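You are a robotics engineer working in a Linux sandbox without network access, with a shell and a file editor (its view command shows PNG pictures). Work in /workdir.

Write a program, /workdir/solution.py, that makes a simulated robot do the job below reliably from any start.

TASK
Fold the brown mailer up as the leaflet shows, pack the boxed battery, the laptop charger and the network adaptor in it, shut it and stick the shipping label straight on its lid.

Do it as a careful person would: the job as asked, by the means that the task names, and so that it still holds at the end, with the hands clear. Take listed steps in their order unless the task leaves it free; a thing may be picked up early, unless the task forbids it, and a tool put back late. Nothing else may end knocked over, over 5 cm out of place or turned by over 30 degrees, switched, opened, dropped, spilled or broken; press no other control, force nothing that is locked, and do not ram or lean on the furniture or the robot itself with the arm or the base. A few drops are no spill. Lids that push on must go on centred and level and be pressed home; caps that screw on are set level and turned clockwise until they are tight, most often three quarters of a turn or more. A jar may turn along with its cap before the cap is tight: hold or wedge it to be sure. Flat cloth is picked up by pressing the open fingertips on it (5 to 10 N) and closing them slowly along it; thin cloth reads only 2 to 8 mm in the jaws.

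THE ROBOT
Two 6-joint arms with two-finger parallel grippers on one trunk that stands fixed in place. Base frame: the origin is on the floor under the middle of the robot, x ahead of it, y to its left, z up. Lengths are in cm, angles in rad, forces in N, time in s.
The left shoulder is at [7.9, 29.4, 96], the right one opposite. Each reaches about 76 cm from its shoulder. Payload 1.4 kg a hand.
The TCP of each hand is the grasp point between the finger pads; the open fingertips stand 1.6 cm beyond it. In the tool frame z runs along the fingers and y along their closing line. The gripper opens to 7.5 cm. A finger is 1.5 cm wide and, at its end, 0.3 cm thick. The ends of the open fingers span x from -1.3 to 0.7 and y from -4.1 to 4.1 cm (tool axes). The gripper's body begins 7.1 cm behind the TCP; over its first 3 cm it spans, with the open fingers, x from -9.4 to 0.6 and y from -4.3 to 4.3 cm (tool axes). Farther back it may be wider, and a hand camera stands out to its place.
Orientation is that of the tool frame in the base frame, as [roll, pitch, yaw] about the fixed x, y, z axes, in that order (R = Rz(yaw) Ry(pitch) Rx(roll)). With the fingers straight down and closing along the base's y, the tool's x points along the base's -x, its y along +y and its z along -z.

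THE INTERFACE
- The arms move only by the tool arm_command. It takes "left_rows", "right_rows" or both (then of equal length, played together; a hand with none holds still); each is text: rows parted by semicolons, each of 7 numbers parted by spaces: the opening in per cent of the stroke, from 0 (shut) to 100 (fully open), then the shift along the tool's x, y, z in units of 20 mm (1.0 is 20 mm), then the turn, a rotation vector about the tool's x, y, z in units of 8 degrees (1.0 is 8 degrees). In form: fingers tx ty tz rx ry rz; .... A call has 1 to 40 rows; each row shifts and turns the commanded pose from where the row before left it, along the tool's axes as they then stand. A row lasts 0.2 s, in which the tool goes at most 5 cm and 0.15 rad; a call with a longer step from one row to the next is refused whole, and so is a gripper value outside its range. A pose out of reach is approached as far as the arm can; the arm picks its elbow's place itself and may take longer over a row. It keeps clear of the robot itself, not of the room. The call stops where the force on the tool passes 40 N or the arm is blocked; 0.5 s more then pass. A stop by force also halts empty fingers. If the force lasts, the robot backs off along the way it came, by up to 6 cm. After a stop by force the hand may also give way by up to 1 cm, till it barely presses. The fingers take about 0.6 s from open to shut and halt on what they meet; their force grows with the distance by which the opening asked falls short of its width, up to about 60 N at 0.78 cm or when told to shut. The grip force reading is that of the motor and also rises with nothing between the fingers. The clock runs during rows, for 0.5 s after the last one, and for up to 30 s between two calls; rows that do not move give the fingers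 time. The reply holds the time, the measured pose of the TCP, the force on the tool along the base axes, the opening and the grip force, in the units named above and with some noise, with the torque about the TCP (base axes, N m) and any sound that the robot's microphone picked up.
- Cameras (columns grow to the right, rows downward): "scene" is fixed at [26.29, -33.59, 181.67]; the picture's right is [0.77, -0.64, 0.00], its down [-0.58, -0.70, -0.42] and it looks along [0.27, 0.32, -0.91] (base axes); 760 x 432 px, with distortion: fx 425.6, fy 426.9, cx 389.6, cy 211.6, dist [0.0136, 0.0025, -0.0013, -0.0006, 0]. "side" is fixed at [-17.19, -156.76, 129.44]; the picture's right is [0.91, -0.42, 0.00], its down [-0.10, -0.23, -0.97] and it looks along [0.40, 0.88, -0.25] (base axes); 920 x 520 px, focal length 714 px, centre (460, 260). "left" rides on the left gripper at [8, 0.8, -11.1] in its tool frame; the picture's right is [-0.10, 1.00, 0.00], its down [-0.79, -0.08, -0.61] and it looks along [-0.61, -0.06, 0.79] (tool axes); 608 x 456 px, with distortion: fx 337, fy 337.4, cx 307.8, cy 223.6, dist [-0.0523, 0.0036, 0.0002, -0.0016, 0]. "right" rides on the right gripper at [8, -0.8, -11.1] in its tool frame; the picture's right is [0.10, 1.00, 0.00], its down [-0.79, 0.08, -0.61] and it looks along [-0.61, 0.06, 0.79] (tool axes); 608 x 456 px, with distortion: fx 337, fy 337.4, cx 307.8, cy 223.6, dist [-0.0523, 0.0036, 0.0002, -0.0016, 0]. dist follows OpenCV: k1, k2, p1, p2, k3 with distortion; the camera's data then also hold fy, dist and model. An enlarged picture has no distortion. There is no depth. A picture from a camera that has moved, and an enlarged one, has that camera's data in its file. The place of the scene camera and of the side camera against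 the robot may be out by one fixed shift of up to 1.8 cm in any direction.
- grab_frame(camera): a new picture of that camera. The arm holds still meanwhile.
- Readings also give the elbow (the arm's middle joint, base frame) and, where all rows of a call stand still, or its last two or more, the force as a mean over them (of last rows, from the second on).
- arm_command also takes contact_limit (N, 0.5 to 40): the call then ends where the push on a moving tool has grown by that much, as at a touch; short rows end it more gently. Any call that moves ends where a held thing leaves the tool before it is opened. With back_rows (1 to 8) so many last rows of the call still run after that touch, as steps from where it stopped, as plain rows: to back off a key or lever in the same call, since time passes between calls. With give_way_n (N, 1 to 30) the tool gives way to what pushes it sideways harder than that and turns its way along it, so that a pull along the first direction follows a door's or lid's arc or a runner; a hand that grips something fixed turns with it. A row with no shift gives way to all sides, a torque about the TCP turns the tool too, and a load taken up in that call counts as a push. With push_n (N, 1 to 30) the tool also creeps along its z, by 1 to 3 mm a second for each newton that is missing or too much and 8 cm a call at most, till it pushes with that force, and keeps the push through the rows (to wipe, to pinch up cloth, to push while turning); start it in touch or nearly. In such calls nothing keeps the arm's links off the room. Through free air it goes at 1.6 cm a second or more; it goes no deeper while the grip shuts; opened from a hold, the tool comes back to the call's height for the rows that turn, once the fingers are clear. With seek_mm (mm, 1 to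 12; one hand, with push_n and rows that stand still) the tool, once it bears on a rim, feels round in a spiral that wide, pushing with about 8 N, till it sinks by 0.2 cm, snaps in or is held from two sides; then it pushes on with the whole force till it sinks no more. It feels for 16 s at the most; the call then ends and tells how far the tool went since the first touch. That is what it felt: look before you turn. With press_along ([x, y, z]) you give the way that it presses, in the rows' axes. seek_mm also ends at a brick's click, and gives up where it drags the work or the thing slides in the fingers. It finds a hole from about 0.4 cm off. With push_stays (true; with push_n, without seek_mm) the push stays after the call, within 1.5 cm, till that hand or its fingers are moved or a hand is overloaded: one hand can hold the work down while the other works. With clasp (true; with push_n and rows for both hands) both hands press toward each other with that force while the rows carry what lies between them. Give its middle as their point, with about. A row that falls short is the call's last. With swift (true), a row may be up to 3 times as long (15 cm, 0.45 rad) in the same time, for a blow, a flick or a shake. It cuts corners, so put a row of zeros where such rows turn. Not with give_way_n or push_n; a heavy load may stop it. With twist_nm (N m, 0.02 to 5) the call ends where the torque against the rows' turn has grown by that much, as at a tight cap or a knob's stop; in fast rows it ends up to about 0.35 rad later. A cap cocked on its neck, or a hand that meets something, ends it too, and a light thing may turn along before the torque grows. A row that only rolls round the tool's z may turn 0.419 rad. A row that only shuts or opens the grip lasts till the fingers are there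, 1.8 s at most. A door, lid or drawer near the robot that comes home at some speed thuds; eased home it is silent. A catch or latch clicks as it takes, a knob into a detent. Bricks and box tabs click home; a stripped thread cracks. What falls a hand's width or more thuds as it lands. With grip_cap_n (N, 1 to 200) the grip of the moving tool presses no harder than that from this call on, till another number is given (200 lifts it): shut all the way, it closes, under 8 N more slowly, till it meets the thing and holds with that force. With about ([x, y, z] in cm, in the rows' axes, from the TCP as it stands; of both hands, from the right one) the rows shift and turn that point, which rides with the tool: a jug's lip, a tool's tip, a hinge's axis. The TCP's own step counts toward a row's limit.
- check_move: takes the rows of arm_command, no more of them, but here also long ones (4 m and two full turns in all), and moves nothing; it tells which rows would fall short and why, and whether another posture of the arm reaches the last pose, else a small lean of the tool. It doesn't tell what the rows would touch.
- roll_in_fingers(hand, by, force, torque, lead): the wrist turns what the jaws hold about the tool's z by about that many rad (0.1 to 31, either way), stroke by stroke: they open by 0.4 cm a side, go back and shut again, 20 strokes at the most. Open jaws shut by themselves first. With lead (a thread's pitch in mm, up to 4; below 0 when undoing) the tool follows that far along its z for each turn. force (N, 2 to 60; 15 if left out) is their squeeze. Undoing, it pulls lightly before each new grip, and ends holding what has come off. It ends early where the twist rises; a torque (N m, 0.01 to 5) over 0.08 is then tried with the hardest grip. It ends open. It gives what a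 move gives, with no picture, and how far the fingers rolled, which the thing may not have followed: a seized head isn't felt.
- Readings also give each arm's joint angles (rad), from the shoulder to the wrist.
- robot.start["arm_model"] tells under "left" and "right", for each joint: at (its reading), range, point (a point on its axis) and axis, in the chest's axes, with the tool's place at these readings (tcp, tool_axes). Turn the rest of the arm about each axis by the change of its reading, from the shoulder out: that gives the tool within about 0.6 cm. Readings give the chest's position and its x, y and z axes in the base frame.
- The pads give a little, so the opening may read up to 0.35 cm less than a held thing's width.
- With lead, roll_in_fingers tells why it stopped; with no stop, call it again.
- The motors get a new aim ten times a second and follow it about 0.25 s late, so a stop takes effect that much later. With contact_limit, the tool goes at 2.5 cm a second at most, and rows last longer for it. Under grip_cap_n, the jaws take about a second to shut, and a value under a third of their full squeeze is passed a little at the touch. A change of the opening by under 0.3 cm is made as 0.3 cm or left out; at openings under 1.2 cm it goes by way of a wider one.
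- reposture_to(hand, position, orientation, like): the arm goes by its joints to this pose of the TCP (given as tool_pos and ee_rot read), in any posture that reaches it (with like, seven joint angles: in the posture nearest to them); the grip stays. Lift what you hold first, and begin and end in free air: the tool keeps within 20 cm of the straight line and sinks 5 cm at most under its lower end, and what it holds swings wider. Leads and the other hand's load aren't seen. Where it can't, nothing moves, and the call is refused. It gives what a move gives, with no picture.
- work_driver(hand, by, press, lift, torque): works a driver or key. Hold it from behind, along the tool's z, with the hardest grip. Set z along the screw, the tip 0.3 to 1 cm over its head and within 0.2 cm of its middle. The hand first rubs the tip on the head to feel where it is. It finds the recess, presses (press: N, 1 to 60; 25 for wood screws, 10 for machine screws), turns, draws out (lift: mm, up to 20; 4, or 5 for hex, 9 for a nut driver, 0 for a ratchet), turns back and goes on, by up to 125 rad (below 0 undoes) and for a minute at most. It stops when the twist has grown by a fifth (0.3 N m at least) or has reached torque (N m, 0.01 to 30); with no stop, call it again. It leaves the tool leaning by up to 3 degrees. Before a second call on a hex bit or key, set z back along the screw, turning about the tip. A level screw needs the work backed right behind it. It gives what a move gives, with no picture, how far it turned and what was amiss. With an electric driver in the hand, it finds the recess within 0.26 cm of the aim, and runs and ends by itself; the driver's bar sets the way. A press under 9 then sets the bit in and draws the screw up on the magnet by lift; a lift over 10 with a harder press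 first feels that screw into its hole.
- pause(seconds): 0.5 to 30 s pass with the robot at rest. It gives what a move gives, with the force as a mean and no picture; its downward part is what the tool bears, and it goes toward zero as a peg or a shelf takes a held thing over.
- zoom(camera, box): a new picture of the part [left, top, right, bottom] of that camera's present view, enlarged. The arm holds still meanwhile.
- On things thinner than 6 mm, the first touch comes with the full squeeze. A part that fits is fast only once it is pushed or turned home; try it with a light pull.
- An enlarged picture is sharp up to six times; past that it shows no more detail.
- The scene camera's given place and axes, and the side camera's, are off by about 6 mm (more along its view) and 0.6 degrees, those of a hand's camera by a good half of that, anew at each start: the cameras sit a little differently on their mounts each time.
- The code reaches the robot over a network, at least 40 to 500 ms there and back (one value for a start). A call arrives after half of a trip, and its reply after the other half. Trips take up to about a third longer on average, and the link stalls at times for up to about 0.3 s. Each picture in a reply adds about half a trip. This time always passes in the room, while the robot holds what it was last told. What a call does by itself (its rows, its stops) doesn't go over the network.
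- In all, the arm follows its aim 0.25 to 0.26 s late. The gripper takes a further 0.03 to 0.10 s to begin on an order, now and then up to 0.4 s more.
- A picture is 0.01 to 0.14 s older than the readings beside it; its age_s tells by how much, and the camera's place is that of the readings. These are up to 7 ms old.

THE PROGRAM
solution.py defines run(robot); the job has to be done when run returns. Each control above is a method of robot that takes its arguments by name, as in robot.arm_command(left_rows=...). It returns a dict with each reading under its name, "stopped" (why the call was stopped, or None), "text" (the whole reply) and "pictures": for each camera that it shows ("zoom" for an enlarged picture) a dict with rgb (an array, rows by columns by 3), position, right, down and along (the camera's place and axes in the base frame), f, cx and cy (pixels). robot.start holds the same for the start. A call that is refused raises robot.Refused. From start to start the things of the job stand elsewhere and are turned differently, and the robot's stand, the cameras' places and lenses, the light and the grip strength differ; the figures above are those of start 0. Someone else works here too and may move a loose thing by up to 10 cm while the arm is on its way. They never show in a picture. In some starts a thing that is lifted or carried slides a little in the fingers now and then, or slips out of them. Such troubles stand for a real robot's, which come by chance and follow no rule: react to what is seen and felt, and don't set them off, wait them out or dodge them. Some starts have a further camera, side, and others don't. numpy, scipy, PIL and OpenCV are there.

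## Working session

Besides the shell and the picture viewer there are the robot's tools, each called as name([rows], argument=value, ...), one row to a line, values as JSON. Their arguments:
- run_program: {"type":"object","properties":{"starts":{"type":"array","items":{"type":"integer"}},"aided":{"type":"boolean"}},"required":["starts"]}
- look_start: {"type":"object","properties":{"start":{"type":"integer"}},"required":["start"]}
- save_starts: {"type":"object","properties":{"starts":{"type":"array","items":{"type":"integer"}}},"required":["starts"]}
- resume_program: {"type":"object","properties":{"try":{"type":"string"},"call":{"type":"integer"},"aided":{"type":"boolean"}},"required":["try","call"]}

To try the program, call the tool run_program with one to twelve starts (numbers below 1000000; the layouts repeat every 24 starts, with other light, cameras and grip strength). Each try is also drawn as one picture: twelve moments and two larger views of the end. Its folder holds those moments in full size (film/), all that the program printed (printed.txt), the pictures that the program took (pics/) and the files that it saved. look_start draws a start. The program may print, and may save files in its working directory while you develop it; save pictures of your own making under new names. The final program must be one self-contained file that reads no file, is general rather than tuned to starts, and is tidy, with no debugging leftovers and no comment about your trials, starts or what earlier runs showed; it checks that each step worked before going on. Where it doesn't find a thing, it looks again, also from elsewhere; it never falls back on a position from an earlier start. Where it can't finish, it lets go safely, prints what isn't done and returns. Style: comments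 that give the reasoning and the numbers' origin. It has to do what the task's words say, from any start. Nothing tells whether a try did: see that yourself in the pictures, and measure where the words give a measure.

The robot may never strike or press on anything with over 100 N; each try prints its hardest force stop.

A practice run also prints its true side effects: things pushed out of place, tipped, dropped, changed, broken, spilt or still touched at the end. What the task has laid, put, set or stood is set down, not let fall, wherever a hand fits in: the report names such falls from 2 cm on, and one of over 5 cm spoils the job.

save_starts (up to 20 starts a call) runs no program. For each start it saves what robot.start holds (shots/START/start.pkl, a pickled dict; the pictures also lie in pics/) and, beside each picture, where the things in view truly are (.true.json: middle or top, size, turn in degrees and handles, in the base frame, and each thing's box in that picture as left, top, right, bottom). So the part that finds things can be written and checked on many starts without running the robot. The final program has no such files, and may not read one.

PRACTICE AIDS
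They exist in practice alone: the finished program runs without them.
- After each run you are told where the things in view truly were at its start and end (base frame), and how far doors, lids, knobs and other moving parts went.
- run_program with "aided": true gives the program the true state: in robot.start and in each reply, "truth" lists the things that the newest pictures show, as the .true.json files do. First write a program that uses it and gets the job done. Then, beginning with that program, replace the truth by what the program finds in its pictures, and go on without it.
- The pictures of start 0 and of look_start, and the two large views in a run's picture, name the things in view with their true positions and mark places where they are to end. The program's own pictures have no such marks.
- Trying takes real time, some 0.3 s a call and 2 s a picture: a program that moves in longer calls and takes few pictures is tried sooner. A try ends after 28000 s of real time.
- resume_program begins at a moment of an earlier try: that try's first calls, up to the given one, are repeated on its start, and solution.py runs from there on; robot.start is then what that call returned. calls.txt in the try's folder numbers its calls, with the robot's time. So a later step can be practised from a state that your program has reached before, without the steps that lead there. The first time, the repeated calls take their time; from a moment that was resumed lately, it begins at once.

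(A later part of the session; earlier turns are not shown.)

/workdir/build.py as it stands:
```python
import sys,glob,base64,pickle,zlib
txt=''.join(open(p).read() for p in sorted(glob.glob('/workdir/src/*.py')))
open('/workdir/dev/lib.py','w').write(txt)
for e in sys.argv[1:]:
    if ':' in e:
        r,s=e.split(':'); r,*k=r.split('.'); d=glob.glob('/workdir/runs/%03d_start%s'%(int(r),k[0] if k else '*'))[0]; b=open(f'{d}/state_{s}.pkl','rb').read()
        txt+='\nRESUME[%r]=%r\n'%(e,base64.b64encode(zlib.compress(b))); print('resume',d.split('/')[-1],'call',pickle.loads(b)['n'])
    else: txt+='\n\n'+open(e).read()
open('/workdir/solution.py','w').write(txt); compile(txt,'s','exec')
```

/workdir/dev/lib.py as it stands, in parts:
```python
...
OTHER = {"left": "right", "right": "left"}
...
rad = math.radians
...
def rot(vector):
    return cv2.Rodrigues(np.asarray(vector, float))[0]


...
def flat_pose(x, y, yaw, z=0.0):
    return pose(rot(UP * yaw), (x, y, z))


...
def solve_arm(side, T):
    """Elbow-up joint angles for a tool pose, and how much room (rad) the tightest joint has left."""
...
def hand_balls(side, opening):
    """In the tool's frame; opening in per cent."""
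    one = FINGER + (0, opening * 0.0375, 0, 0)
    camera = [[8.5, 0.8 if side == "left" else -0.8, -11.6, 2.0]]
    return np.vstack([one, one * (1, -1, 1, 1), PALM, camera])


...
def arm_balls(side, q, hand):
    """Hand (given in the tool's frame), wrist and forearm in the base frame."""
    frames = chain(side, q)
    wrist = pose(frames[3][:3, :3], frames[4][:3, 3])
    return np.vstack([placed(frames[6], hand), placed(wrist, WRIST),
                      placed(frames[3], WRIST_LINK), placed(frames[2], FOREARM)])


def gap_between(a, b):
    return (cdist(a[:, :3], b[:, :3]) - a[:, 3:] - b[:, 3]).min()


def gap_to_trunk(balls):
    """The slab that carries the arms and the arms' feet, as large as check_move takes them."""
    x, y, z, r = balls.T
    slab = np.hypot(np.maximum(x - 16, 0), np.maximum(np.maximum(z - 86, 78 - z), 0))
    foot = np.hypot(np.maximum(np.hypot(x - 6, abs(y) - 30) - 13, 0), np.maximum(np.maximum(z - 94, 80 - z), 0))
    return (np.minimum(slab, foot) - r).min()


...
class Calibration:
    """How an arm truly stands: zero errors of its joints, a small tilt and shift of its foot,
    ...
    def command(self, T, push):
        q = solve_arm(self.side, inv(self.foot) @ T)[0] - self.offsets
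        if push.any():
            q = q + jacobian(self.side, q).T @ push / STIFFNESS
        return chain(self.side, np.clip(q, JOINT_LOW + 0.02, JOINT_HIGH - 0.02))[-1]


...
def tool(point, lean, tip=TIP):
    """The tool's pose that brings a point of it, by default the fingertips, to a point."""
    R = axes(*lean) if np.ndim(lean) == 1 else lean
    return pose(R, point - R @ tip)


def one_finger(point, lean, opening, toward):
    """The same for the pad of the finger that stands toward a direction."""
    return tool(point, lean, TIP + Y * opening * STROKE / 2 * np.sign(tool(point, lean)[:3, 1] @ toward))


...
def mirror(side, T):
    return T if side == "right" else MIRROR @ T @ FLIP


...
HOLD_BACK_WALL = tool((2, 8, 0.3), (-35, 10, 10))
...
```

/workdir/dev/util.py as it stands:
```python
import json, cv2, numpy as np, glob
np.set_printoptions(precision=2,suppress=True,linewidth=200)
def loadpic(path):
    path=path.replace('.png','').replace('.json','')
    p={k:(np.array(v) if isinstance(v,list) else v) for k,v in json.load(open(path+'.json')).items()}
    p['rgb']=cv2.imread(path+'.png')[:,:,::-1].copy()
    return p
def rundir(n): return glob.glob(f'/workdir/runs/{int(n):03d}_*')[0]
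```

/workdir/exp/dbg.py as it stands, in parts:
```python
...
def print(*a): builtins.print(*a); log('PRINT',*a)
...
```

```bash
cd /workdir; cat src/53_items.py
```

```text
# ---------------------------------------------------------------------------
# Handling the battery, the charger and the adaptor
# ---------------------------------------------------------------------------
GRIP_FORCE = 20  # enough for their weight, and gentle on the battery's carton
# The hand's camera sees the whole of an item from here (given in the frame of the grasp).
OVER_GRASP = pose(p=(4, 0, -12))


class Floor:
    """How far each point of the table lies from some parts and balls, seen from above."""

    def __init__(self, cell, parts, balls=()):
        self.table, free = cell.table, np.ones((280, 280), np.uint8)
        for slab, T in parts:
            cv2.fillConvexPoly(free, cv2.convexHull(self.pixels(apply(T, slab.corners))), 0)
        for ball in balls:
            cv2.circle(free, self.pixels(ball).tolist(), math.ceil(2 * ball[3]), 0, -1)
        self.map = cv2.distanceTransform(free, cv2.DIST_L2, 5) / 2

    @staticmethod
    def pixels(points):
        return np.int32(np.clip(np.round((points[..., :2] + (0, 70)) * 2), 0, 279))

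    def gap(self, points):
        u, v = self.pixels(points).T
        return float(self.map[v, u].min())

    def inside(self, points):
        """How far points lie from the table's edge."""
        x0, x1, y0, y1 = self.table
        return min((points[..., :2] - (x0, y0)).min(), ((x1, y1) - points[..., :2]).min())


def rim_of(parts):
    return np.vstack([apply(T, slab.rim) for slab, T in parts])


def other_items(cell, name):
    return [part for other, T in cell.items.items() if other != name for part in item_parts(other, T)]


def same_way_round(T, like):
    return T if T[:3, 0] @ like[:3, 0] > 0 else T @ flat_pose(0, 0, math.pi)


def locate(cell, name):
    """Look for an item where it was, and else all over the table."""
    if name in cell.items:
        last = cell.items.pop(name)
        view = cell.look_down(square_round(last, 22))
        mask_known(cell, view)
        T = find_item(view, name, last[:2, 3], 13)
        if T is not None:
            cell.items[name] = same_way_round(T, last)
            return
    if cell.pinching:
        unpinch(cell)
    look_for(cell, lambda: name in cell.items, lambda view: survey(cell, view, [name]))
    if name not in cell.items:
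        raise Trouble("the %s is nowhere to be seen" % name)


def grasps(name):
    """Across the item's middle, with the fingertips 0.7 cm above its underside; a slight lean is best."""
    return [(flat_pose(0, 0, turn) @ tool((0, 0, 0.7), (-lean, 0, 90)), abs(lean - 15) * 0.02)
            for lean in range(-10, 41, 10) for turn in (0, math.pi)]


def wide_enough(name):
    return min(100, (ITEM_SIZES[name][1] + 2.4) / STROKE)


def pick_options(cell, name, T):
    """(margin, side, grasp) for the ways in which an item that lies at T can be picked up."""
    options = []
    for side in SIDES:
        rate = cell.rater(side, wide_enough(name), [name])
        for G, cost in grasps(name):
            margin = rate([T @ G, shifted(T @ G, UP * 3), T @ G @ OVER_GRASP])
            if margin > 0.6:
                options.append((min(margin, 2.5) - cost, side, G))
    return sorted(options, key=lambda option: -option[0])


def reaching(side, point, turn):
    """Shut fingertips at a point, leaning away from the shoulder only as far as the reach asks for."""
    out = (point - SHOULDER[side]) * (1, 1, 0)
    sine = np.clip((np.linalg.norm(out) - 47) / 25.6, 0.15, 0.9)
    return tool(point, frame(unit(out) * sine - UP * math.sqrt(1 - sine ** 2), -out) @ rot(UP * rad(turn)))


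def nudge(cell, name):
    """Push an item that can't be grasped where it lies a little way toward a place where it can."""
    T, (length, width, _) = cell.items[name], ITEM_SIZES[name]
    floor, best = Floor(cell, cell.fixtures() + mailer_parts(cell.B, cell.angles)), (0.3, None)
    for heading in np.radians(np.arange(0, 360, 30)):
        way = rot(UP * heading) @ X
        behind = 1 / max(abs(way[0]) / length * 2, abs(way[1]) / width * 2)
        after = T @ pose(p=way * 6)
        rim = rim_of(item_parts(name, after))
        if floor.inside(rim) < 2 or floor.gap(rim) < 1:
            continue
        points = apply(T, [UP * 0.6 - way * (behind + 2.5), UP * 0.6 + way * (6 - behind)])
        nearer = min(np.linalg.norm((T[:3, 3] - s)[:2]) for s in SHOULDER.values()) \
            - min(np.linalg.norm((after[:3, 3] - s)[:2]) for s in SHOULDER.values())
        worth = 0.1 * nearer + max([option[0] for option in pick_options(cell, name, after)], default=0)
        for side, turn in itertools.product(SIDES, (0, 90, -90)):
            poses = [reaching(side, point, turn) for point in points]
            margin = cell.rater(side, 0, [name])([shifted(poses[0], UP * 4), *poses])
            if margin > 0.5 and min(margin, 1.5) + worth > best[0]:
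                best = (min(margin, 1.5) + worth, side, poses)
    if best[1] is None:
        raise Trouble("the %s is out of reach" % name)
    _, side, (start, end) = best
    cell.go(side, shifted(start, UP * 4), 0)
    cell.arms.move(side, [start, end, end, blend(end, start, 0.4), shifted(blend(end, start, 0.4), UP * 4)], 5)
    cell.go_home(side)


def pick_up(cell, name, side, G):
    """Grasp and lift an item, after a last look from close by."""
    arms, last = cell.arms, cell.items[name]
    cell.go(side, last @ G @ OVER_GRASP, wide_enough(name))
    T = find_item(cell.look_from(side), name, last[:2, 3], 4)
    if T is None or np.linalg.norm(same_way_round(T, last) - last) > 2.5:
        raise Trouble("the %s is not where it was" % name)
    cell.items[name] = same_way_round(T, last)
    T = cell.items[name] @ G
    arms.move(side, [T @ pose(p=-UP * 3)], 10)
    push = arms.settle(side)
    arms.move(side, [(T, push)], 6)
    arms.set_opening(side, 0, 7, grip_cap_n=GRIP_FORCE)
    say(Hand(cell, side), "grip " + name)
    if min(abs(arms.width(side) + 0.15 - size) for size in ITEM_SIZES[name][1:]) > 0.5:
        raise Trouble("the %s is not between the fingers" % name)
    cell.holding = side
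    del cell.items[name]
    arms.move(side, [shifted(T, UP * 2.8)], 6, carrying=True)


def as_load(name, G):
    return placed(inv(G), np.column_stack([rim_of(item_parts(name, pose()))[::2],
                                           np.full(len(ITEM_SLABS[name].rim[::2]), ITEM_SIZES[name][2] / 2)]))


def let_go(cell, side, opening):
    cell.holding = None
    cell.arms.set_opening(side, opening)
    cell.arms.move(side, [shifted(cell.arms.aim[side], UP * 9)], 7)


def put_aside(cell, name, busy, wanted):
    """Move an item to a handy place off the busy floor and, if that can be, off the floor that will be wanted."""
    T, options = cell.items[name], pick_options(cell, name, cell.items[name])
    if not options:
        return nudge(cell, name)
    taken = Floor(cell, cell.fixtures() + other_items(cell, name))
    spots = []
    for x, y, yaw in itertools.product(range(24, 62, 3), range(-57, 58, 3), np.radians((0, 45, 90, 135))):
        spot = flat_pose(x, y, yaw, TABLE_Z)
        rim = rim_of(item_parts(name, spot))
        room = min(busy.gap(rim), taken.gap(rim) - 1.5, busy.inside(rim))
        if room > 2:
            spots.append((min(room, 4) + min(wanted.gap(rim), 2) - 0.05 * np.linalg.norm(spot - T), spot))
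    for _, spot in sorted(spots, key=lambda spot: -spot[0])[:150]:
        # It has to be easy to pick up again.
        if max([option[0] for option in pick_options(cell, name, spot)], default=0) < 1.8:
            continue
        for (_, side, G), goal in itertools.product(options[:8], (spot, spot @ flat_pose(0, 0, math.pi))):
            if cell.rater(side, wide_enough(name), [name])([goal @ G, shifted(goal @ G, UP * 9)]) > 1:
                pick_up(cell, name, side, G)
                cell.go(side, shifted(goal @ G, UP * 2.8), margin=1.8, speed=14, load=as_load(name, G))
                cell.arms.move(side, [goal @ G] * 2, 5, carrying=True)
                let_go(cell, side, wide_enough(name))
                cell.items[name] = goal
                return cell.go_home(side)
    raise Trouble("there is no place for the %s" % name)
```

```bash
cd /workdir; for s in 0 3 5 12 18 21; do echo "--- $s"; grep -v "^ *$" runs/094_start$s/log.txt | sed -n '/== place/,/== walls/p' | sed 's/  */ /g; s/\[ /[/g; s/ \]/]/g; s/\. / /g; s/\.\]/]/g; s/out of reach, approached as far as the arm can//' | cut -c1-110 | head -13; done; ls old/exp
```

```text
--- 0
== place n151 t249 p55 cpu15 40.9 0.8 -83 
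 edge l [3.6 -10.3 0.2] lag [0.4 -0.3 0.1] F [0 6 -2] w3.07
 45 l [3.3 -2.6 12.5] lag [0.7 -3 -0.2] F [0 0 -0] w3.00
 SHORT 157 left hand : row 7 (row 7: the arm would meet the other arm; short by 0.7 cm and 0.0 rad)
 again raise the front wall a row fell short
 SHORT 162 left hand : row 7 (row 7: the arm would meet the other arm; short by 0.5 cm and 0.0 rad)
 SHORT 167 left hand : row 2 (row 2: the arm would meet the other arm; short by 1.0 cm and 0.0 rad)
 SHORT 172 left hand : row 2 (row 2: the arm would meet the other arm; short by 1.1 cm and 0.0 rad)
 see -0.1 0.0 0.0 f-0 b0
 edge l [3.8 -10.4 0.1] lag [0.2 -0.2 0.2] F [0 6 -1] w3.00
 45 l [3.2 -2.8 12.4] lag [0.8 -2.9 -0.1] F [0 0 -0] w2.94
 SHORT 199 left hand : row 7 (row 7: the arm would meet the other arm; short by 0.9 cm and 0.0 rad)
 again raise the front wall a row fell short
--- 3
== place n87 t162 p31 cpu9 40.3 0.6 -93 
 edge r [3.5 -10.4 0.1] lag [0.5 -0.3 0.1] F [0 6 -1] w3.06
 45 r [3.1 -2.6 12.5] lag [0.9 -3 -0.3] F [1 0 -0] w3.00
 edge r [3.7 -10.3 -0.1] lag [0.3 -0.3 0.4] F [0 6 -0] w3.04
 45 r [3.8 -5.1 12.1] lag [0.2 -0.6 0.2] F [0 5 -2] w3.04
 under r [5.2 -11.4 0.2] lag [-0.2 0.8 0.3] F [-0 4 -2] w0.00
 apex r [5.1 -5.6 5.6] lag [-0.1 0.2 0.2] F [-0 5 -0] w0.00
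 see 0.0 0.0 0.0 f42 b12
 apex r [9.1 12.7 17.6] lag [-0.4 -0.3 0.7] F [-0 -2 1] w0.00
 see -0.2 -0.2 0.0 b22 l0
 apex r [8.7 12.7 18.2] lag [0 -0.3 0.1] F [0 -2 1] w0.00
 see 0.0 0.0 0.0 b24 l0
 apex r [4.2 -1.3 3.8] lag [-1.2 1.3 0.5] F [-2 -7 -12] w0.00
--- 5
== place n136 t303 p45 cpu17 40.6 0.4 -86 
 edge r [2.5 -6.7 1.6] lag [1.5 -3.9 -1.3] F [0 1 -2] w3.00
 45 r [3.1 -2.6 12.9] lag [0.9 -3 -0.6] F [0 1 -1] w3.00
 edge r [2.5 -6.8 1.2] lag [1.5 -3.8 -1] F [0 1 -1] w3.00
 45 r [3.2 -2.5 12.8] lag [0.8 -3.2 -0.5] F [-0 0 -1] w3.00
 edge r [2.3 -6.8 1.5] lag [1.7 -3.9 -1.2] F [0 1 -2] w3.00
 45 r [3.1 -2.6 12.8] lag [0.9 -3.1 -0.5] F [0 0 -1] w3.00
 under r [4.8 -10.8 0.8] lag [0.2 0.2 -0.3] F [-1 4 -6] w0.00
 apex r [4.6 -5.5 6] lag [0.4 0.1 -0.3] F [-1 6 -5] w0.00
 see 0.0 0.0 0.0 f0 b-0
 edge r [2.4 -6.8 1.6] lag [1.6 -3.8 -1.4] F [0 2 -3] w3.00
 45 r [3.1 -2.6 12.9] lag [0.9 -3.1 -0.6] F [0 1 -1] w3.00
 edge r [2.3 -6.8 1.5] lag [1.7 -3.8 -1.3] F [0 2 -3] w3.00
--- 12
== place n167 t302 p52 cpu17 41.3 -0.2 -96 
 edge r [4.1 -10.6 -0] lag [-0.1 -0.1 0.3] F [-0 6 -1] w3.06
 SHORT 172 right hand : row 11 (row 11: the arm would meet the other arm; short by 0.7 cm and 0.0 rad)
 again raise the front wall a row fell short
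 see 0.0 0.0 0.0 1 f1 b0
 edge r [4.1 -10.6 0.1] lag [-0.1 -0 0.2] F [-0 6 -1] w3.06
 SHORT 201 right hand : row 12 (row 12: the arm would meet the other arm; short by 0.8 cm and 0.0 rad)
 again raise the front wall a row fell short
 see 0.0 0.0 0.0 1 f1 b0
 edge r [4.4 -10.6 -0.1] lag [-0.4 -0 0.4] F [-0 6 -0] w3.06
 SHORT 230 right hand : row 11 (row 11: the arm would meet the other arm; short by 0.8 cm and 0.0 rad)
 again raise the front wall a row fell short
 see 0.2 0.8 1.0 5 f6 b0
--- 18
== place n172 t318 p59 cpu16 40.7 -6.8 -87 
 edge r [3.9 -10.4 0.4] lag [0.1 -0.2 -0.1] F [0 7 -3] w3.07
 45 r [3 -2.5 12.9] lag [1 -3.2 -0.6] F [0 0 -1] w3.01
 edge r [3.9 -10.4 0.4] lag [0.1 -0.2 -0.1] F [0 7 -3] w3.07
 45 r [4 -5.2 12.2] lag [0 -0.4 0.1] F [-0 5 -2] w3.04
 under r [5.2 -11.1 0.4] lag [-0.2 0.5 0.1] F [-1 6 -7] w0.00
 apex r [5.1 -5.5 5.9] lag [-0.1 0.1 -0.2] F [-2 10 -6] w0.00
 see -0.0 -0.1 0.0 f42 b12
 apex r [9.4 12.6 17.7] lag [-0.7 -0.2 0.5] F [-2 -1 1] w0.00
 see -0.4 -0.3 0.0 b22 l-0
 apex r [8.8 12.4 18.2] lag [-0.1 0 0] F [-0 -1 0] w0.00
 see 0.1 -0.0 0.0 b25 l0
 apex r [4.2 -1.6 4.1] lag [-1.2 1.5 0.3] F [-3 -7 -12] w0.00
--- 21
== place n98 t230 p32 cpu10 43.9 -1.7 -88 
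 edge l [3.2 -6.7 1.3] lag [0.8 -4 -1] F [-0 1 -1] w3.00
 45 l [3.7 -2.3 12.9] lag [0.3 -3.3 -0.6] F [-0 0 -1] w3.00
 edge l [3.3 -6.7 1.2] lag [0.7 -3.9 -0.9] F [-0 1 -1] w3.00
 45 l [3.7 -2.3 12.8] lag [0.3 -3.4 -0.5] F [-0 -0 -1] w3.00
 edge l [3.1 -6.9 1.3] lag [0.9 -3.7 -1.1] F [0 1 -2] w3.00
 45 l [3.6 -2.4 12.8] lag [0.4 -3.3 -0.5] F [-0 0 -1] w3.00
 under l [5.4 -10.6 0.9] lag [-0.4 -0 -0.4] F [-1 2 -4] w0.00
 apex l [4.8 -5.6 5.7] lag [0.2 0.2 0] F [-1 2 -2] w0.00
 see 0.0 0.0 0.0 f0 b-0
 edge l [3.2 -6.7 1.4] lag [0.8 -3.9 -1.2] F [-0 1 -2] w3.00
 45 l [3.6 -2.3 12.8] lag [0.4 -3.3 -0.5] F [-0 0 -1] w3.00
 edge l [3 -6.7 1.5] lag [1 -4 -1.2] F [0 1 -2] w3.00
base.py
cal.py
cal4.py
dbg.py
e.py
fold.py
l.py
l2.py
l3.py
l4.py
l5.py
l6.py
l7.py
l8.py
pack.py
t.py
```

```bash
cd /workdir; grep -n -A16 "def crack" old/exp/*.py | cut -c1-260 | head -40; grep -n -A26 "def roll" old/exp/fold.py | cut -c1-250 | head -60
```

```text
old/exp/base.py:47:def crack(R):
old/exp/base.py-48-    B,V=box(R)
old/exp/base.py-49-    op=40; Rm=ori(0,8,-90); tip=np.array([0.,-op*.0375*np.sign(Rm[1,1]),1.6]); X=-4
old/exp/base.py-50-    P=lambda y,z: H(B,[X,y,z],Rm,tip)
old/exp/base.py-51-    E=lambda a,r=17.02: P(4.9-r*np.cos(rad(a)),r*np.sin(rad(a))+.05)
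old/exp/base.py-52-    R.move('left',P(-13,8),grip=op)
old/exp/base.py-53-    hold(R,'right',[2,8,.3],ori(-35,10,10),20)
old/exp/base.py-54-    push=6
old/exp/base.py-55-    for attempt in range(3):
old/exp/base.py-56-        R.move('left',[P(-13,2)])
old/exp/base.py-57-        R.move('left',[P(-13,.05),(P(-13,.05),V(0,0,-2.5)),(E(0),V(0,push+1,-2.5))],speed=3); say(R,B,'left','',tip)
old/exp/base.py-58-        F=lambda a: (lambda c,s: V(0,push*c+2*s,2*c-push*s))(np.cos(rad(a)),np.sin(rad(a)))
old/exp/base.py-59-        R.move('left',[(E(a),F(a)) for a in range(3,46,3)],speed=8); say(R,B,'left',45,tip)
old/exp/base.py-60-        ok=np.linalg.norm(apply(R.at('left'),tip)-apply(E(45),tip))<1.5
old/exp/base.py-61-        R.move('left',[E(45),E(25,19),P(-14.5,4)],speed=8); say(R,B,'left','off',tip)
old/exp/base.py-62-        if ok: break
old/exp/base.py-63-def front(R):
```

```bash
cd /workdir; grep -n "^def " old/exp/fold.py old/exp/base.py old/exp/e.py | cut -c1-120; sed -n '/^def roll/,/^def [a-qs-z]/p' old/exp/base.py | cut -c1-250 | head -40; cat dev/layouts.py; grep -v "^ *$" runs/094_start0/log.txt | sed -n '/== up2/,$p' | sed 's/  */ /g; s/\[ /[/g; s/ \]/]/g; s/\. / /g; s/\.\]/]/g' | cut -c1-120 | head -12
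```

```text
old/exp/fold.py:1:def box(R):
old/exp/fold.py:6:def both(R,fn,speed=15,grip=None):
old/exp/fold.py:8:def pull(R):
old/exp/fold.py:16:def front(R):
old/exp/fold.py:35:def run(robot): steps_run(robot,[pull,front])
old/exp/base.py:1:def pull(R):
old/exp/base.py:8:def resync(R,side):
old/exp/base.py:11:def arc(a,r,X,off=.45): return np.array([X,-4.9-r*np.cos(rad(a))-off*np.sin(rad(a)),max(.15,.15+r*np.
old/exp/base.py:12:def keyed(keys):
old/exp/base.py:47:def crack(R):
old/exp/base.py:63:def front(R):
old/exp/base.py:75:def M(k,p): return np.array(p,float)*(k,1,1)
old/exp/base.py:76:def O(k,tx,ty,az): return ori(k*tx,ty,k*az)
old/exp/base.py:77:def wait(R,t): R.reply=R.robot.pause(seconds=t)
old/exp/base.py:78:def wg(R,side): return 'w%.2f g%.0f'%(R.reply[side+'_gripper_width'],R.reply[side+'_grip_force'])
old/exp/base.py:79:def other(side): return 'left' if side=='right' else 'right'
old/exp/base.py:80:def walls(R):
old/exp/base.py:82:def lidpush(R,side,B):
old/exp/base.py:84:def back(R):
old/exp/base.py:101:def over(R):
old/exp/base.py:108:def park(B,k): return H(B,M(k,[22,-5,16]),O(k,-30,15,45))
old/exp/base.py:109:def pinch(R,side,force=15,lean=0):
old/exp/base.py:117:def unpinch(R,side):
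old/exp/base.py:120:def ears(R,side):
old/exp/base.py:131:def ears1(R): pinch(R,'right'); ears(R,'left')
old/exp/base.py:132:def ears2(R): unpinch(R,'right'); pinch(R,'left'); ears(R,'right')
old/exp/base.py:133:def upright(R,side):
old/exp/base.py:137:def wallat(B,side,o,t,op,key,f=1.,Y=-1.2):
old/exp/base.py:140:def side_up(R,side):
old/exp/base.py:148:def roll(R,side):
old/exp/base.py:167:def up1(R): side_up(R,'right')
old/exp/base.py:168:def up2(R): unpinch(R,'left'); pinch(R,'right'); side_up(R,'left'); upright(R,'left')
old/exp/base.py:169:def roll1(R): roll(R,'left')
old/exp/base.py:170:def roll2(R): unpinch(R,'right'); pinch(R,'left'); roll(R,'right'); unpinch(R,'left'); B,V=box(R); s
old/exp/base.py:173:def tab(R,side):
old/exp/e.py:2:def on(n,p,a): return apply(panel_frames({**UPR,**a})[n],p)
old/exp/e.py:3:def lidpinch(R,side):
old/exp/e.py:7:def release(R,side,d=7):
old/exp/e.py:9:def wing(R,side):
old/exp/e.py:15:def flap(R,side,apex=135):
old/exp/e.py:21:def wedge(B,side,l,f,sf,sr):
old/exp/e.py:24:def rear(B,side,l,sr,ty,f=0):
old/exp/e.py:27:def tuck(R,side):
old/exp/e.py:38:def wing1(R): lidpinch(R,'left'); wing(R,'right'); flap(R,'right')
old/exp/e.py:39:def wing2(R): pinch(R,'right',lean=1); release(R,'left',11); wing(R,'left'); unpinch(R,'right')
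old/exp/e.py:40:def tuck1(R): tuck(R,'right'); B,V=box(R); shot(R,B,'scene',(0,0,8),20); say(R,B,'right','end')
old/exp/e.py:41:def run(robot): SHOW[:]=['lid','flap','back wall']; steps_run(robot,[roll2,wing1,wing2,tuck1])
def roll(R,side):
    k=SG[side]; B,V=box(R); Y=2.5
    T0=wallat(B,side,12,0,0,(-52,28,-8),0,.8)[0]; R.move(side,[shifted(T0,V(k*7,-2,9)),shifted(T0,V(k*5,0,0)),T0],grip=0)
    R.move(side,[wallat(B,side,a,0,0,(-52,28,-8),0,.8) for a in (20,30,40)]+[wallat(B,side,a,5,0,(-52,28+(a-45)/10,-8),1.3,.8) for a in range(55,96,10)],speed=10)
    KEY=lambda t:(np.interp(t,(10,90),(-52,-20)),np.interp(t,(10,90),(33,38)),np.interp(t,(10,90),(-8,0)))
    R.move(side,[wallat(B,side,90,t,min(100,(t-10)*2.5),KEY(t),2.5,np.interp(t,(10,90),(.8,2))) for t in range(10,101,10)],speed=6)
    def at(phi,r,F,w=None,tx=0):
        X=9.63-r*np.cos(rad(phi))-.15*np.sin(rad(phi)); z=7.45-r*np.sin(rad(phi))+.15*np.cos(rad(phi)); w=10.47-X if w is None else w
        Rm=O(k,tx,40,0); return H(B,(k*X,Y,z),Rm,np.array([0,-w/2*k*np.sign(Rm[0,1]),1.6])),V(k*F[0],0,F[1]),w/.075
    R.move(side,[at(15,4.5,(0,-3),6,-10),at(25,4.4,(-1,-4),5)]+[at(*a) for a in ((45,4.6,(-2,-4)),(58,5.,(-2,-3)),(70,5.,(-1,-2)),(80,4.9,(0,0)))],speed=3)
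    T=at(90,4.9,(0,0))[0]
    R.move(side,[T]*4,grip=0); w0=R.reply[side+'_gripper_width']; say(R,B,side,'shut '+wg(R,side))
    T=at(90,5.2,(0,0))[0]; W=lambda f: wrench(T,V(0,0,-f),np.array([.3,0,-7.]))
    R.move(side,[T]*3,grip=22); HEARD.clear()
    for f,g in ((5,22),(5,.06),(28,.06),(28,22),(28,0),(28,22),(32,.1),(32,-.1)):
        R.move(side,[(T,W(f))]*2,grip=g if g>1 else (w0+g)/.075); print(f,g,wg(R,side),tab(R,side))
        if HEARD: break
    R.move(side,[(T,W(f))]*3,grip=22); print(tab(R,side)); R.move(side,[T]); R.move(side,[T]*2,grip=40)
    R.move(side,[shifted(T,T[:3,2]*-9),park(B,k)]); say(R,B,side,'away')
def up1(R): side_up(R,'right')
def roll1(R): roll(R,'left')
def roll2(R): unpinch(R,'right'); pinch(R,'left'); roll(R,'right'); unpinch(R,'left'); B,V=box(R); shot(R,B,'scene',(0,0,5),20); say(R,B,'right','end')
PRESS=6
CAP={'left':7,'right':4}
def tab(R,side):
from util import *; from lib import *; import pickle
def truths(k):
    T={}
    for c in ('scene','side','left','right'):
        for t in json.load(open(f'/workdir/shots/{k}/pics/000_{c}.true.json'))['things']: T.setdefault(t['name'],t)
    return T
class F: pass
def cell_of(k):
    """a Cell with true poses, arms at home"""
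    r=F(); r.start=pickle.load(open(f'/workdir/shots/{k}/start.pkl','rb')); r.grab_frame=lambda camera:r.start
    c=Cell(r); v=c.look_down(); find_table(c,v); T=truths(k); P=lambda n,z=74.: flat_pose(*T[n]['centre'][:2],rad(T[n]['yaw']),z)
    c.B=P('brown mailer'); c.label=P('shipping label',LABEL_Z)
    c.items={a:P(b) for a,b in (('battery','boxed battery'),('charger','laptop charger'),('adaptor','network adaptor')) if b in T}
    c.v=v; return c
S=3.0
px=lambda P: np.round(np.stack([(66-P[...,1])*S,(100-P[...,0])*S],-1)).astype(np.int32)
def canvas(c,k):
    im=np.full((int(92*S),int(132*S),3),255,np.uint8); x0,x1,y0,y1=c.table
    cv2.fillConvexPoly(im,px(np.array([(x0,y0),(x1,y0),(x1,y1),(x0,y1)])),(235,215,195))
    for x in range(20,100,10): cv2.line(im,tuple(px(np.array([x,66]))),tuple(px(np.array([x,-66]))),(200,200,200),1)
    for y in range(-60,61,20): cv2.line(im,tuple(px(np.array([0,y]))),tuple(px(np.array([100,y]))),(200,200,200),1)
    for s in SIDES: cv2.circle(im,tuple(px(SHOULDER[s])),int(49*S),(0,160,0),1)
    cv2.putText(im,str(k),(5,20),0,.7,(0,0,0),2); return im
def draw(im,parts,col,fill=True):
    for s,T in parts:
        o=px(apply(T,np.c_[s.outline,np.zeros(len(s.outline))]))
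        cv2.fillConvexPoly(im,o,col) if fill else cv2.polylines(im,[o],True,col,1)
def scene(c,k):
    im=canvas(c,k); draw(im,mailer_parts(c.B,{}),(90,150,200)); draw(im,c.leaflet,(160,160,160)); draw(im,feeder_parts(c.label)[:1],(40,40,40)); draw(im,feeder_parts(c.label)[1:],(255,255,255))
    for n,T in c.items.items(): draw(im,item_parts(n,T),{'battery':(255,80,0),'charger':(0,0,0),'adaptor':(0,0,255)}[n])
    return im
def sheet(ims,name,cols=4):
    while len(ims)%cols: ims.append(ims[0]*0)
    cv2.imwrite(f'/workdir/pics/{name}.png',np.vstack([np.hstack(ims[i:i+cols]) for i in range(0,len(ims),cols)]))
if __name__=='__main__':
    sheet([scene(cell_of(k),k) for k in range(24)],'lay')
== up2 n504 t980 p111 cpu29 41.2 -0.0 -90 f88 b65 lfe83 rfe90 lbe87 rbe75 lo43 ro43
 place 41.2 -0.0 -90 -> 41.2 -0.0 -90 3.0
 apex l [8.5 4.1 20] lag [0.2 -0.4 -0.3] F [1 -2 -0] w0.00
 see -0.1 0.0 0.0 b84 l1 ro34
 shut l [7.9 5.8 6.6] lag [2.1 -3.3 -4.1] F [0 1 -8] w0.00
 locked 32 l [6.5 2 0.9] lag [3.4 0.5 1.4] F [6 -1 -15] w0.00
 see -0.9 -0.4 2.0 b72 lbe74 lo54 lt63 li40
 shut l [9.8 2.5 2.6] lag [0.2 -0 -0.1] F [0 0 -0] w0.00
 STOP 555 stopped in row 1 (left hand): the force on the tool passed its limit at 60 N (the readings are from after the 
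 again lock the left wall stopped in row 1 (left hand): the force on the tool passed its limit at 60 N (the readings are
 see -0.1 0.4 -1.0 f82 b72 lbe62 lo36 lt43 li31
 shut l [9.8 2.5 2.4] lag [0.2 -0 0.1] F [0 -0 1] w0.00
```

```bash
cd /workdir; ls runs | tail -4; ls -la src; ls runs/094_start0 runs/094_start0/film | head -60 | tr '\n' ' '
```

```text
097_start12
098_start12
099_start12
100_start12
total 132
drwxr-xr-x  2 agent agent  4096 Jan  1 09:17 .
drwxr-xr-x 10 agent agent  4096 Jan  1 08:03 ..
-rw-r--r--  1 agent agent  7952 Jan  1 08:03 10_geom.py
-rw-r--r--  1 agent agent  3708 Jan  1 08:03 20_mailer.py
-rw-r--r--  1 agent agent  2774 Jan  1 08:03 25_body.py
-rw-r--r--  1 agent agent  8584 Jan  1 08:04 28_vision.py
-rw-r--r--  1 agent agent  8671 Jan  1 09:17 30_motion.py
-rw-r--r--  1 agent agent  8641 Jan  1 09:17 40_cell.py
-rw-r--r--  1 agent agent 10296 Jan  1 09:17 45_survey.py
-rw-r--r--  1 agent agent  6278 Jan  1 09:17 50_hand.py
-rw-r--r--  1 agent agent  8148 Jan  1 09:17 53_items.py
-rw-r--r--  1 agent agent  8296 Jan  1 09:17 56_place.py
-rw-r--r--  1 agent agent 13936 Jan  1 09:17 60_fold.py
-rw-r--r--  1 agent agent  3453 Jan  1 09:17 65_pack.py
-rw-r--r--  1 agent agent  6853 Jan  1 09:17 70_close.py
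-rw-r--r--  1 agent agent  3127 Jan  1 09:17 80_label.py
runs/094_start0: calls.txt film film.png ins_0114.pkl ins_0141.pkl ins_0150.pkl ins_0193.pkl ins_0235.pkl ins_0263.pkl ins_0280.pkl ins_0297.pkl ins_0313.pkl ins_0328.pkl ins_0353.pkl ins_0374.pkl ins_0394.pkl ins_0442.pkl ins_0461.pkl ins_0481.pkl ins_0503.pkl ins_0518.pkl ins_0545.pkl ins_0580.pkl ins_0619.pkl label_0671.pkl log.txt pics printed.txt solution.py state_cal.pkl state_ears1.pkl state_ears2.pkl state_place.pkl state_up1.pkl state_up2.pkl state_walls.pkl  runs/094_start0/film: 00_0s.png 01_44s.png 02_99s.png 03_143s.png 04_209s.png 05_310s.png 06_507s.png 07_631s.png 08_781s.png 09_887s.png 10_1092s.png 11_1285s.png 
```

```bash
cd /workdir; python3 build.py; cat > dev/t1.py <<'E'
from util import *; from lib import *
np.set_printoptions(precision=1,suppress=True,linewidth=200)
def cmd(side,B,T,push):
    push=np.array(push,float)*((1,1,1) if side=='right' else (-1,1,1))
    return Calibration(side).command(B@mirror(side,T),np.r_[B[:3,:3]@push,0,0,0])
def balls(side,T,op): return arm_balls(side,solve_arm(side,T)[0],hand_balls(side,op))
def edge(angle,x,lean,op,radius=17.02): return one_finger((x,4.9-radius*math.cos(rad(angle)),radius*math.sin(rad(angle))+0.05),lean,op,-Y)
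for nm,hold,x,lean,op in (('old',HOLD_BACK_WALL,4,(0,8,90),40),('a',tool((5,8,.3),(-40,10,10)),5,(-15,18,90),45),('b',tool((5,8,.3),(-35,10,45)),5,(-15,18,90),45),('c',tool((4,8,.3),(-35,0,80)),5,(-15,18,90),45)):
  print(nm)
  for w,p in (('left',(40.9,.8,-83)),('right',(41.3,-.2,-96)),('right',(40.3,.6,-93)),('right',(40.7,-6.8,-87)),('left',(43.9,-1.7,-88)),('right',(37,8,-100)),('right',(45,8,-80))):
    B=flat_pose(p[0],p[1],rad(p[2]),74); o=OTHER[w]; Hc=cmd(o,B,hold,(0,0,-20)); hb=balls(o,Hc,0)
    g=[gap_between(hb,balls(w,cmd(w,B,edge(a,x,lean,op),rot(-X*rad(a))@(0,6,2)),op)) for a in (0,15,30,36,45)]
    print(' ',w,p,np.array(g),'room %.2f %.2f'%(solve_arm(o,Hc)[1],min(solve_arm(w,B@mirror(w,edge(a,x,lean,op)))[1] for a in (0,45))),'trunk %.1f'%gap_to_trunk(balls(w,B@mirror(w,edge(0,x,lean,op,19)),op)))
E
dev/py dev/t1.py; grep SHORT runs/094_start5/log.txt | head -3 | cut -c1-200; grep -B3 SHORT runs/094_start5/log.txt | head -5 | cut -c1-100
```

```text
old
  left (40.9, 0.8, -83) [5.5 4.1 3.  2.9 3.3] room 0.88 0.56 trunk 6.3
  right (41.3, -0.2, -96) [5.4 4.1 3.1 3.  3.4] room 0.89 0.55 trunk 6.7
  right (40.3, 0.6, -93) [6.  4.8 3.7 3.4 3.5] room 0.97 0.56 trunk 5.8
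  right (40.7, -6.8, -87) [7.2 7.1 7.2 7.  6.8] room 0.90 0.69 trunk 6.2
  left (43.9, -1.7, -88) [5.  4.1 3.6 3.7 4.3] room 0.86 0.49 trunk 9.5
  right (37, 8, -100) [6.6 5.6 2.9 1.7 0.3] room 1.08 0.37 trunk 2.4
  right (45, 8, -80) [6.  5.3 4.9 4.8 5. ] room 1.00 0.36 trunk 10.2
a
  left (40.9, 0.8, -83) [14.5 13.8 13.2 13.1 13.2] room 0.90 0.77 trunk 4.6
  right (41.3, -0.2, -96) [14.5 13.8 13.3 13.2 13.3] room 0.91 0.79 trunk 5.1
  right (40.3, 0.6, -93) [14.5 14.1 13.9 13.7 13.6] room 0.99 0.77 trunk 4.3
  right (40.7, -6.8, -87) [14.3 14.4 14.7 14.8 14.9] room 0.96 0.49 trunk 4.8
  left (43.9, -1.7, -88) [14.2 14.  13.8 13.8 13.7] room 0.88 0.89 trunk 7.9
  right (37, 8, -100) [14.2 13.7 11.7 11.  10.1] room 1.06 0.91 trunk 0.5
  right (45, 8, -80) [14.1 13.9 13.9 13.8 13.7] room 1.02 0.92 trunk 9.2
b
  left (40.9, 0.8, -83) [12.  11.1 10.5 10.3 10. ] room 0.97 0.77 trunk 4.6
  right (41.3, -0.2, -96) [12.  11.1 10.5 10.3 10. ] room 0.97 0.79 trunk 5.1
  right (40.3, 0.6, -93) [12.  11.1 10.4 10.2  9.9] room 1.05 0.77 trunk 4.3
  right (40.7, -6.8, -87) [11.7 11.2 11.2 11.2 11.2] room 0.99 0.49 trunk 4.8
  left (43.9, -1.7, -88) [11.6 10.9 10.5 10.3 10.1] room 0.94 0.89 trunk 7.9
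  right (37, 8, -100) [11.8 11.5  9.4  8.7  7.7] room 1.09 0.91 trunk 0.5
  right (45, 8, -80) [11.5 10.9 10.4 10.3 10. ] room 1.08 0.92 trunk 9.2
c
  left (40.9, 0.8, -83) [ 9.6 10.1  9.4  9.3  9.3] room 0.77 0.77 trunk 4.6
  right (41.3, -0.2, -96) [ 9.5 10.2  9.5  9.4  9.3] room 0.78 0.79 trunk 5.1
  right (40.3, 0.6, -93) [ 9.5 10.1 10.1  9.7  9.1] room 0.88 0.77 trunk 4.3
  right (40.7, -6.8, -87) [ 9.5 10.5 10.2 10.   9.8] room 0.91 0.49 trunk 4.8
  left (43.9, -1.7, -88) [ 9.2 10.1 10.   9.9  9.3] room 0.75 0.89 trunk 7.9
  right (37, 8, -100) [ 9.9 10.2  8.7  7.7  6.5] room 0.81 0.91 trunk 0.5
  right (45, 8, -80) [ 9.  10.   9.9  9.6  9.1] room 0.92 0.92 trunk 9.2
   SHORT 190 right hand out of reach, approached as far as the arm can: row 7 (row 7: the arm would meet the robot's body; short by 0.4 cm and 0.0 rad)
   SHORT 197 right hand out of reach, approached as far as the arm can: row 1 (row 1: the arm would meet the robot's body; short by 0.5 cm and 0.0 rad)
   SHORT 201 right hand out of reach, approached as far as the arm can: row 1 (row 1: the arm would meet the robot's body; short by 0.9 cm and 0.0 rad)
    45 r [ 2.8 -2.5 12.9] lag [ 1.2 -3.1 -0.6] F [ 0.  1. -2.] w3.00
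    edge r [ 2.3 -6.9  1.6] lag [ 1.7 -3.7 -1.3] F [ 0.  2. -3.] w3.00
    45 r [ 2.8 -2.6 12.8] lag [ 1.2 -3.  -0.5] F [ 0.  1. -1.] w3.00
   SHORT 190 right hand out of reach, approached as far as the arm can: row 7 (row 7: the arm would 
   again raise the front wall a row fell short
```

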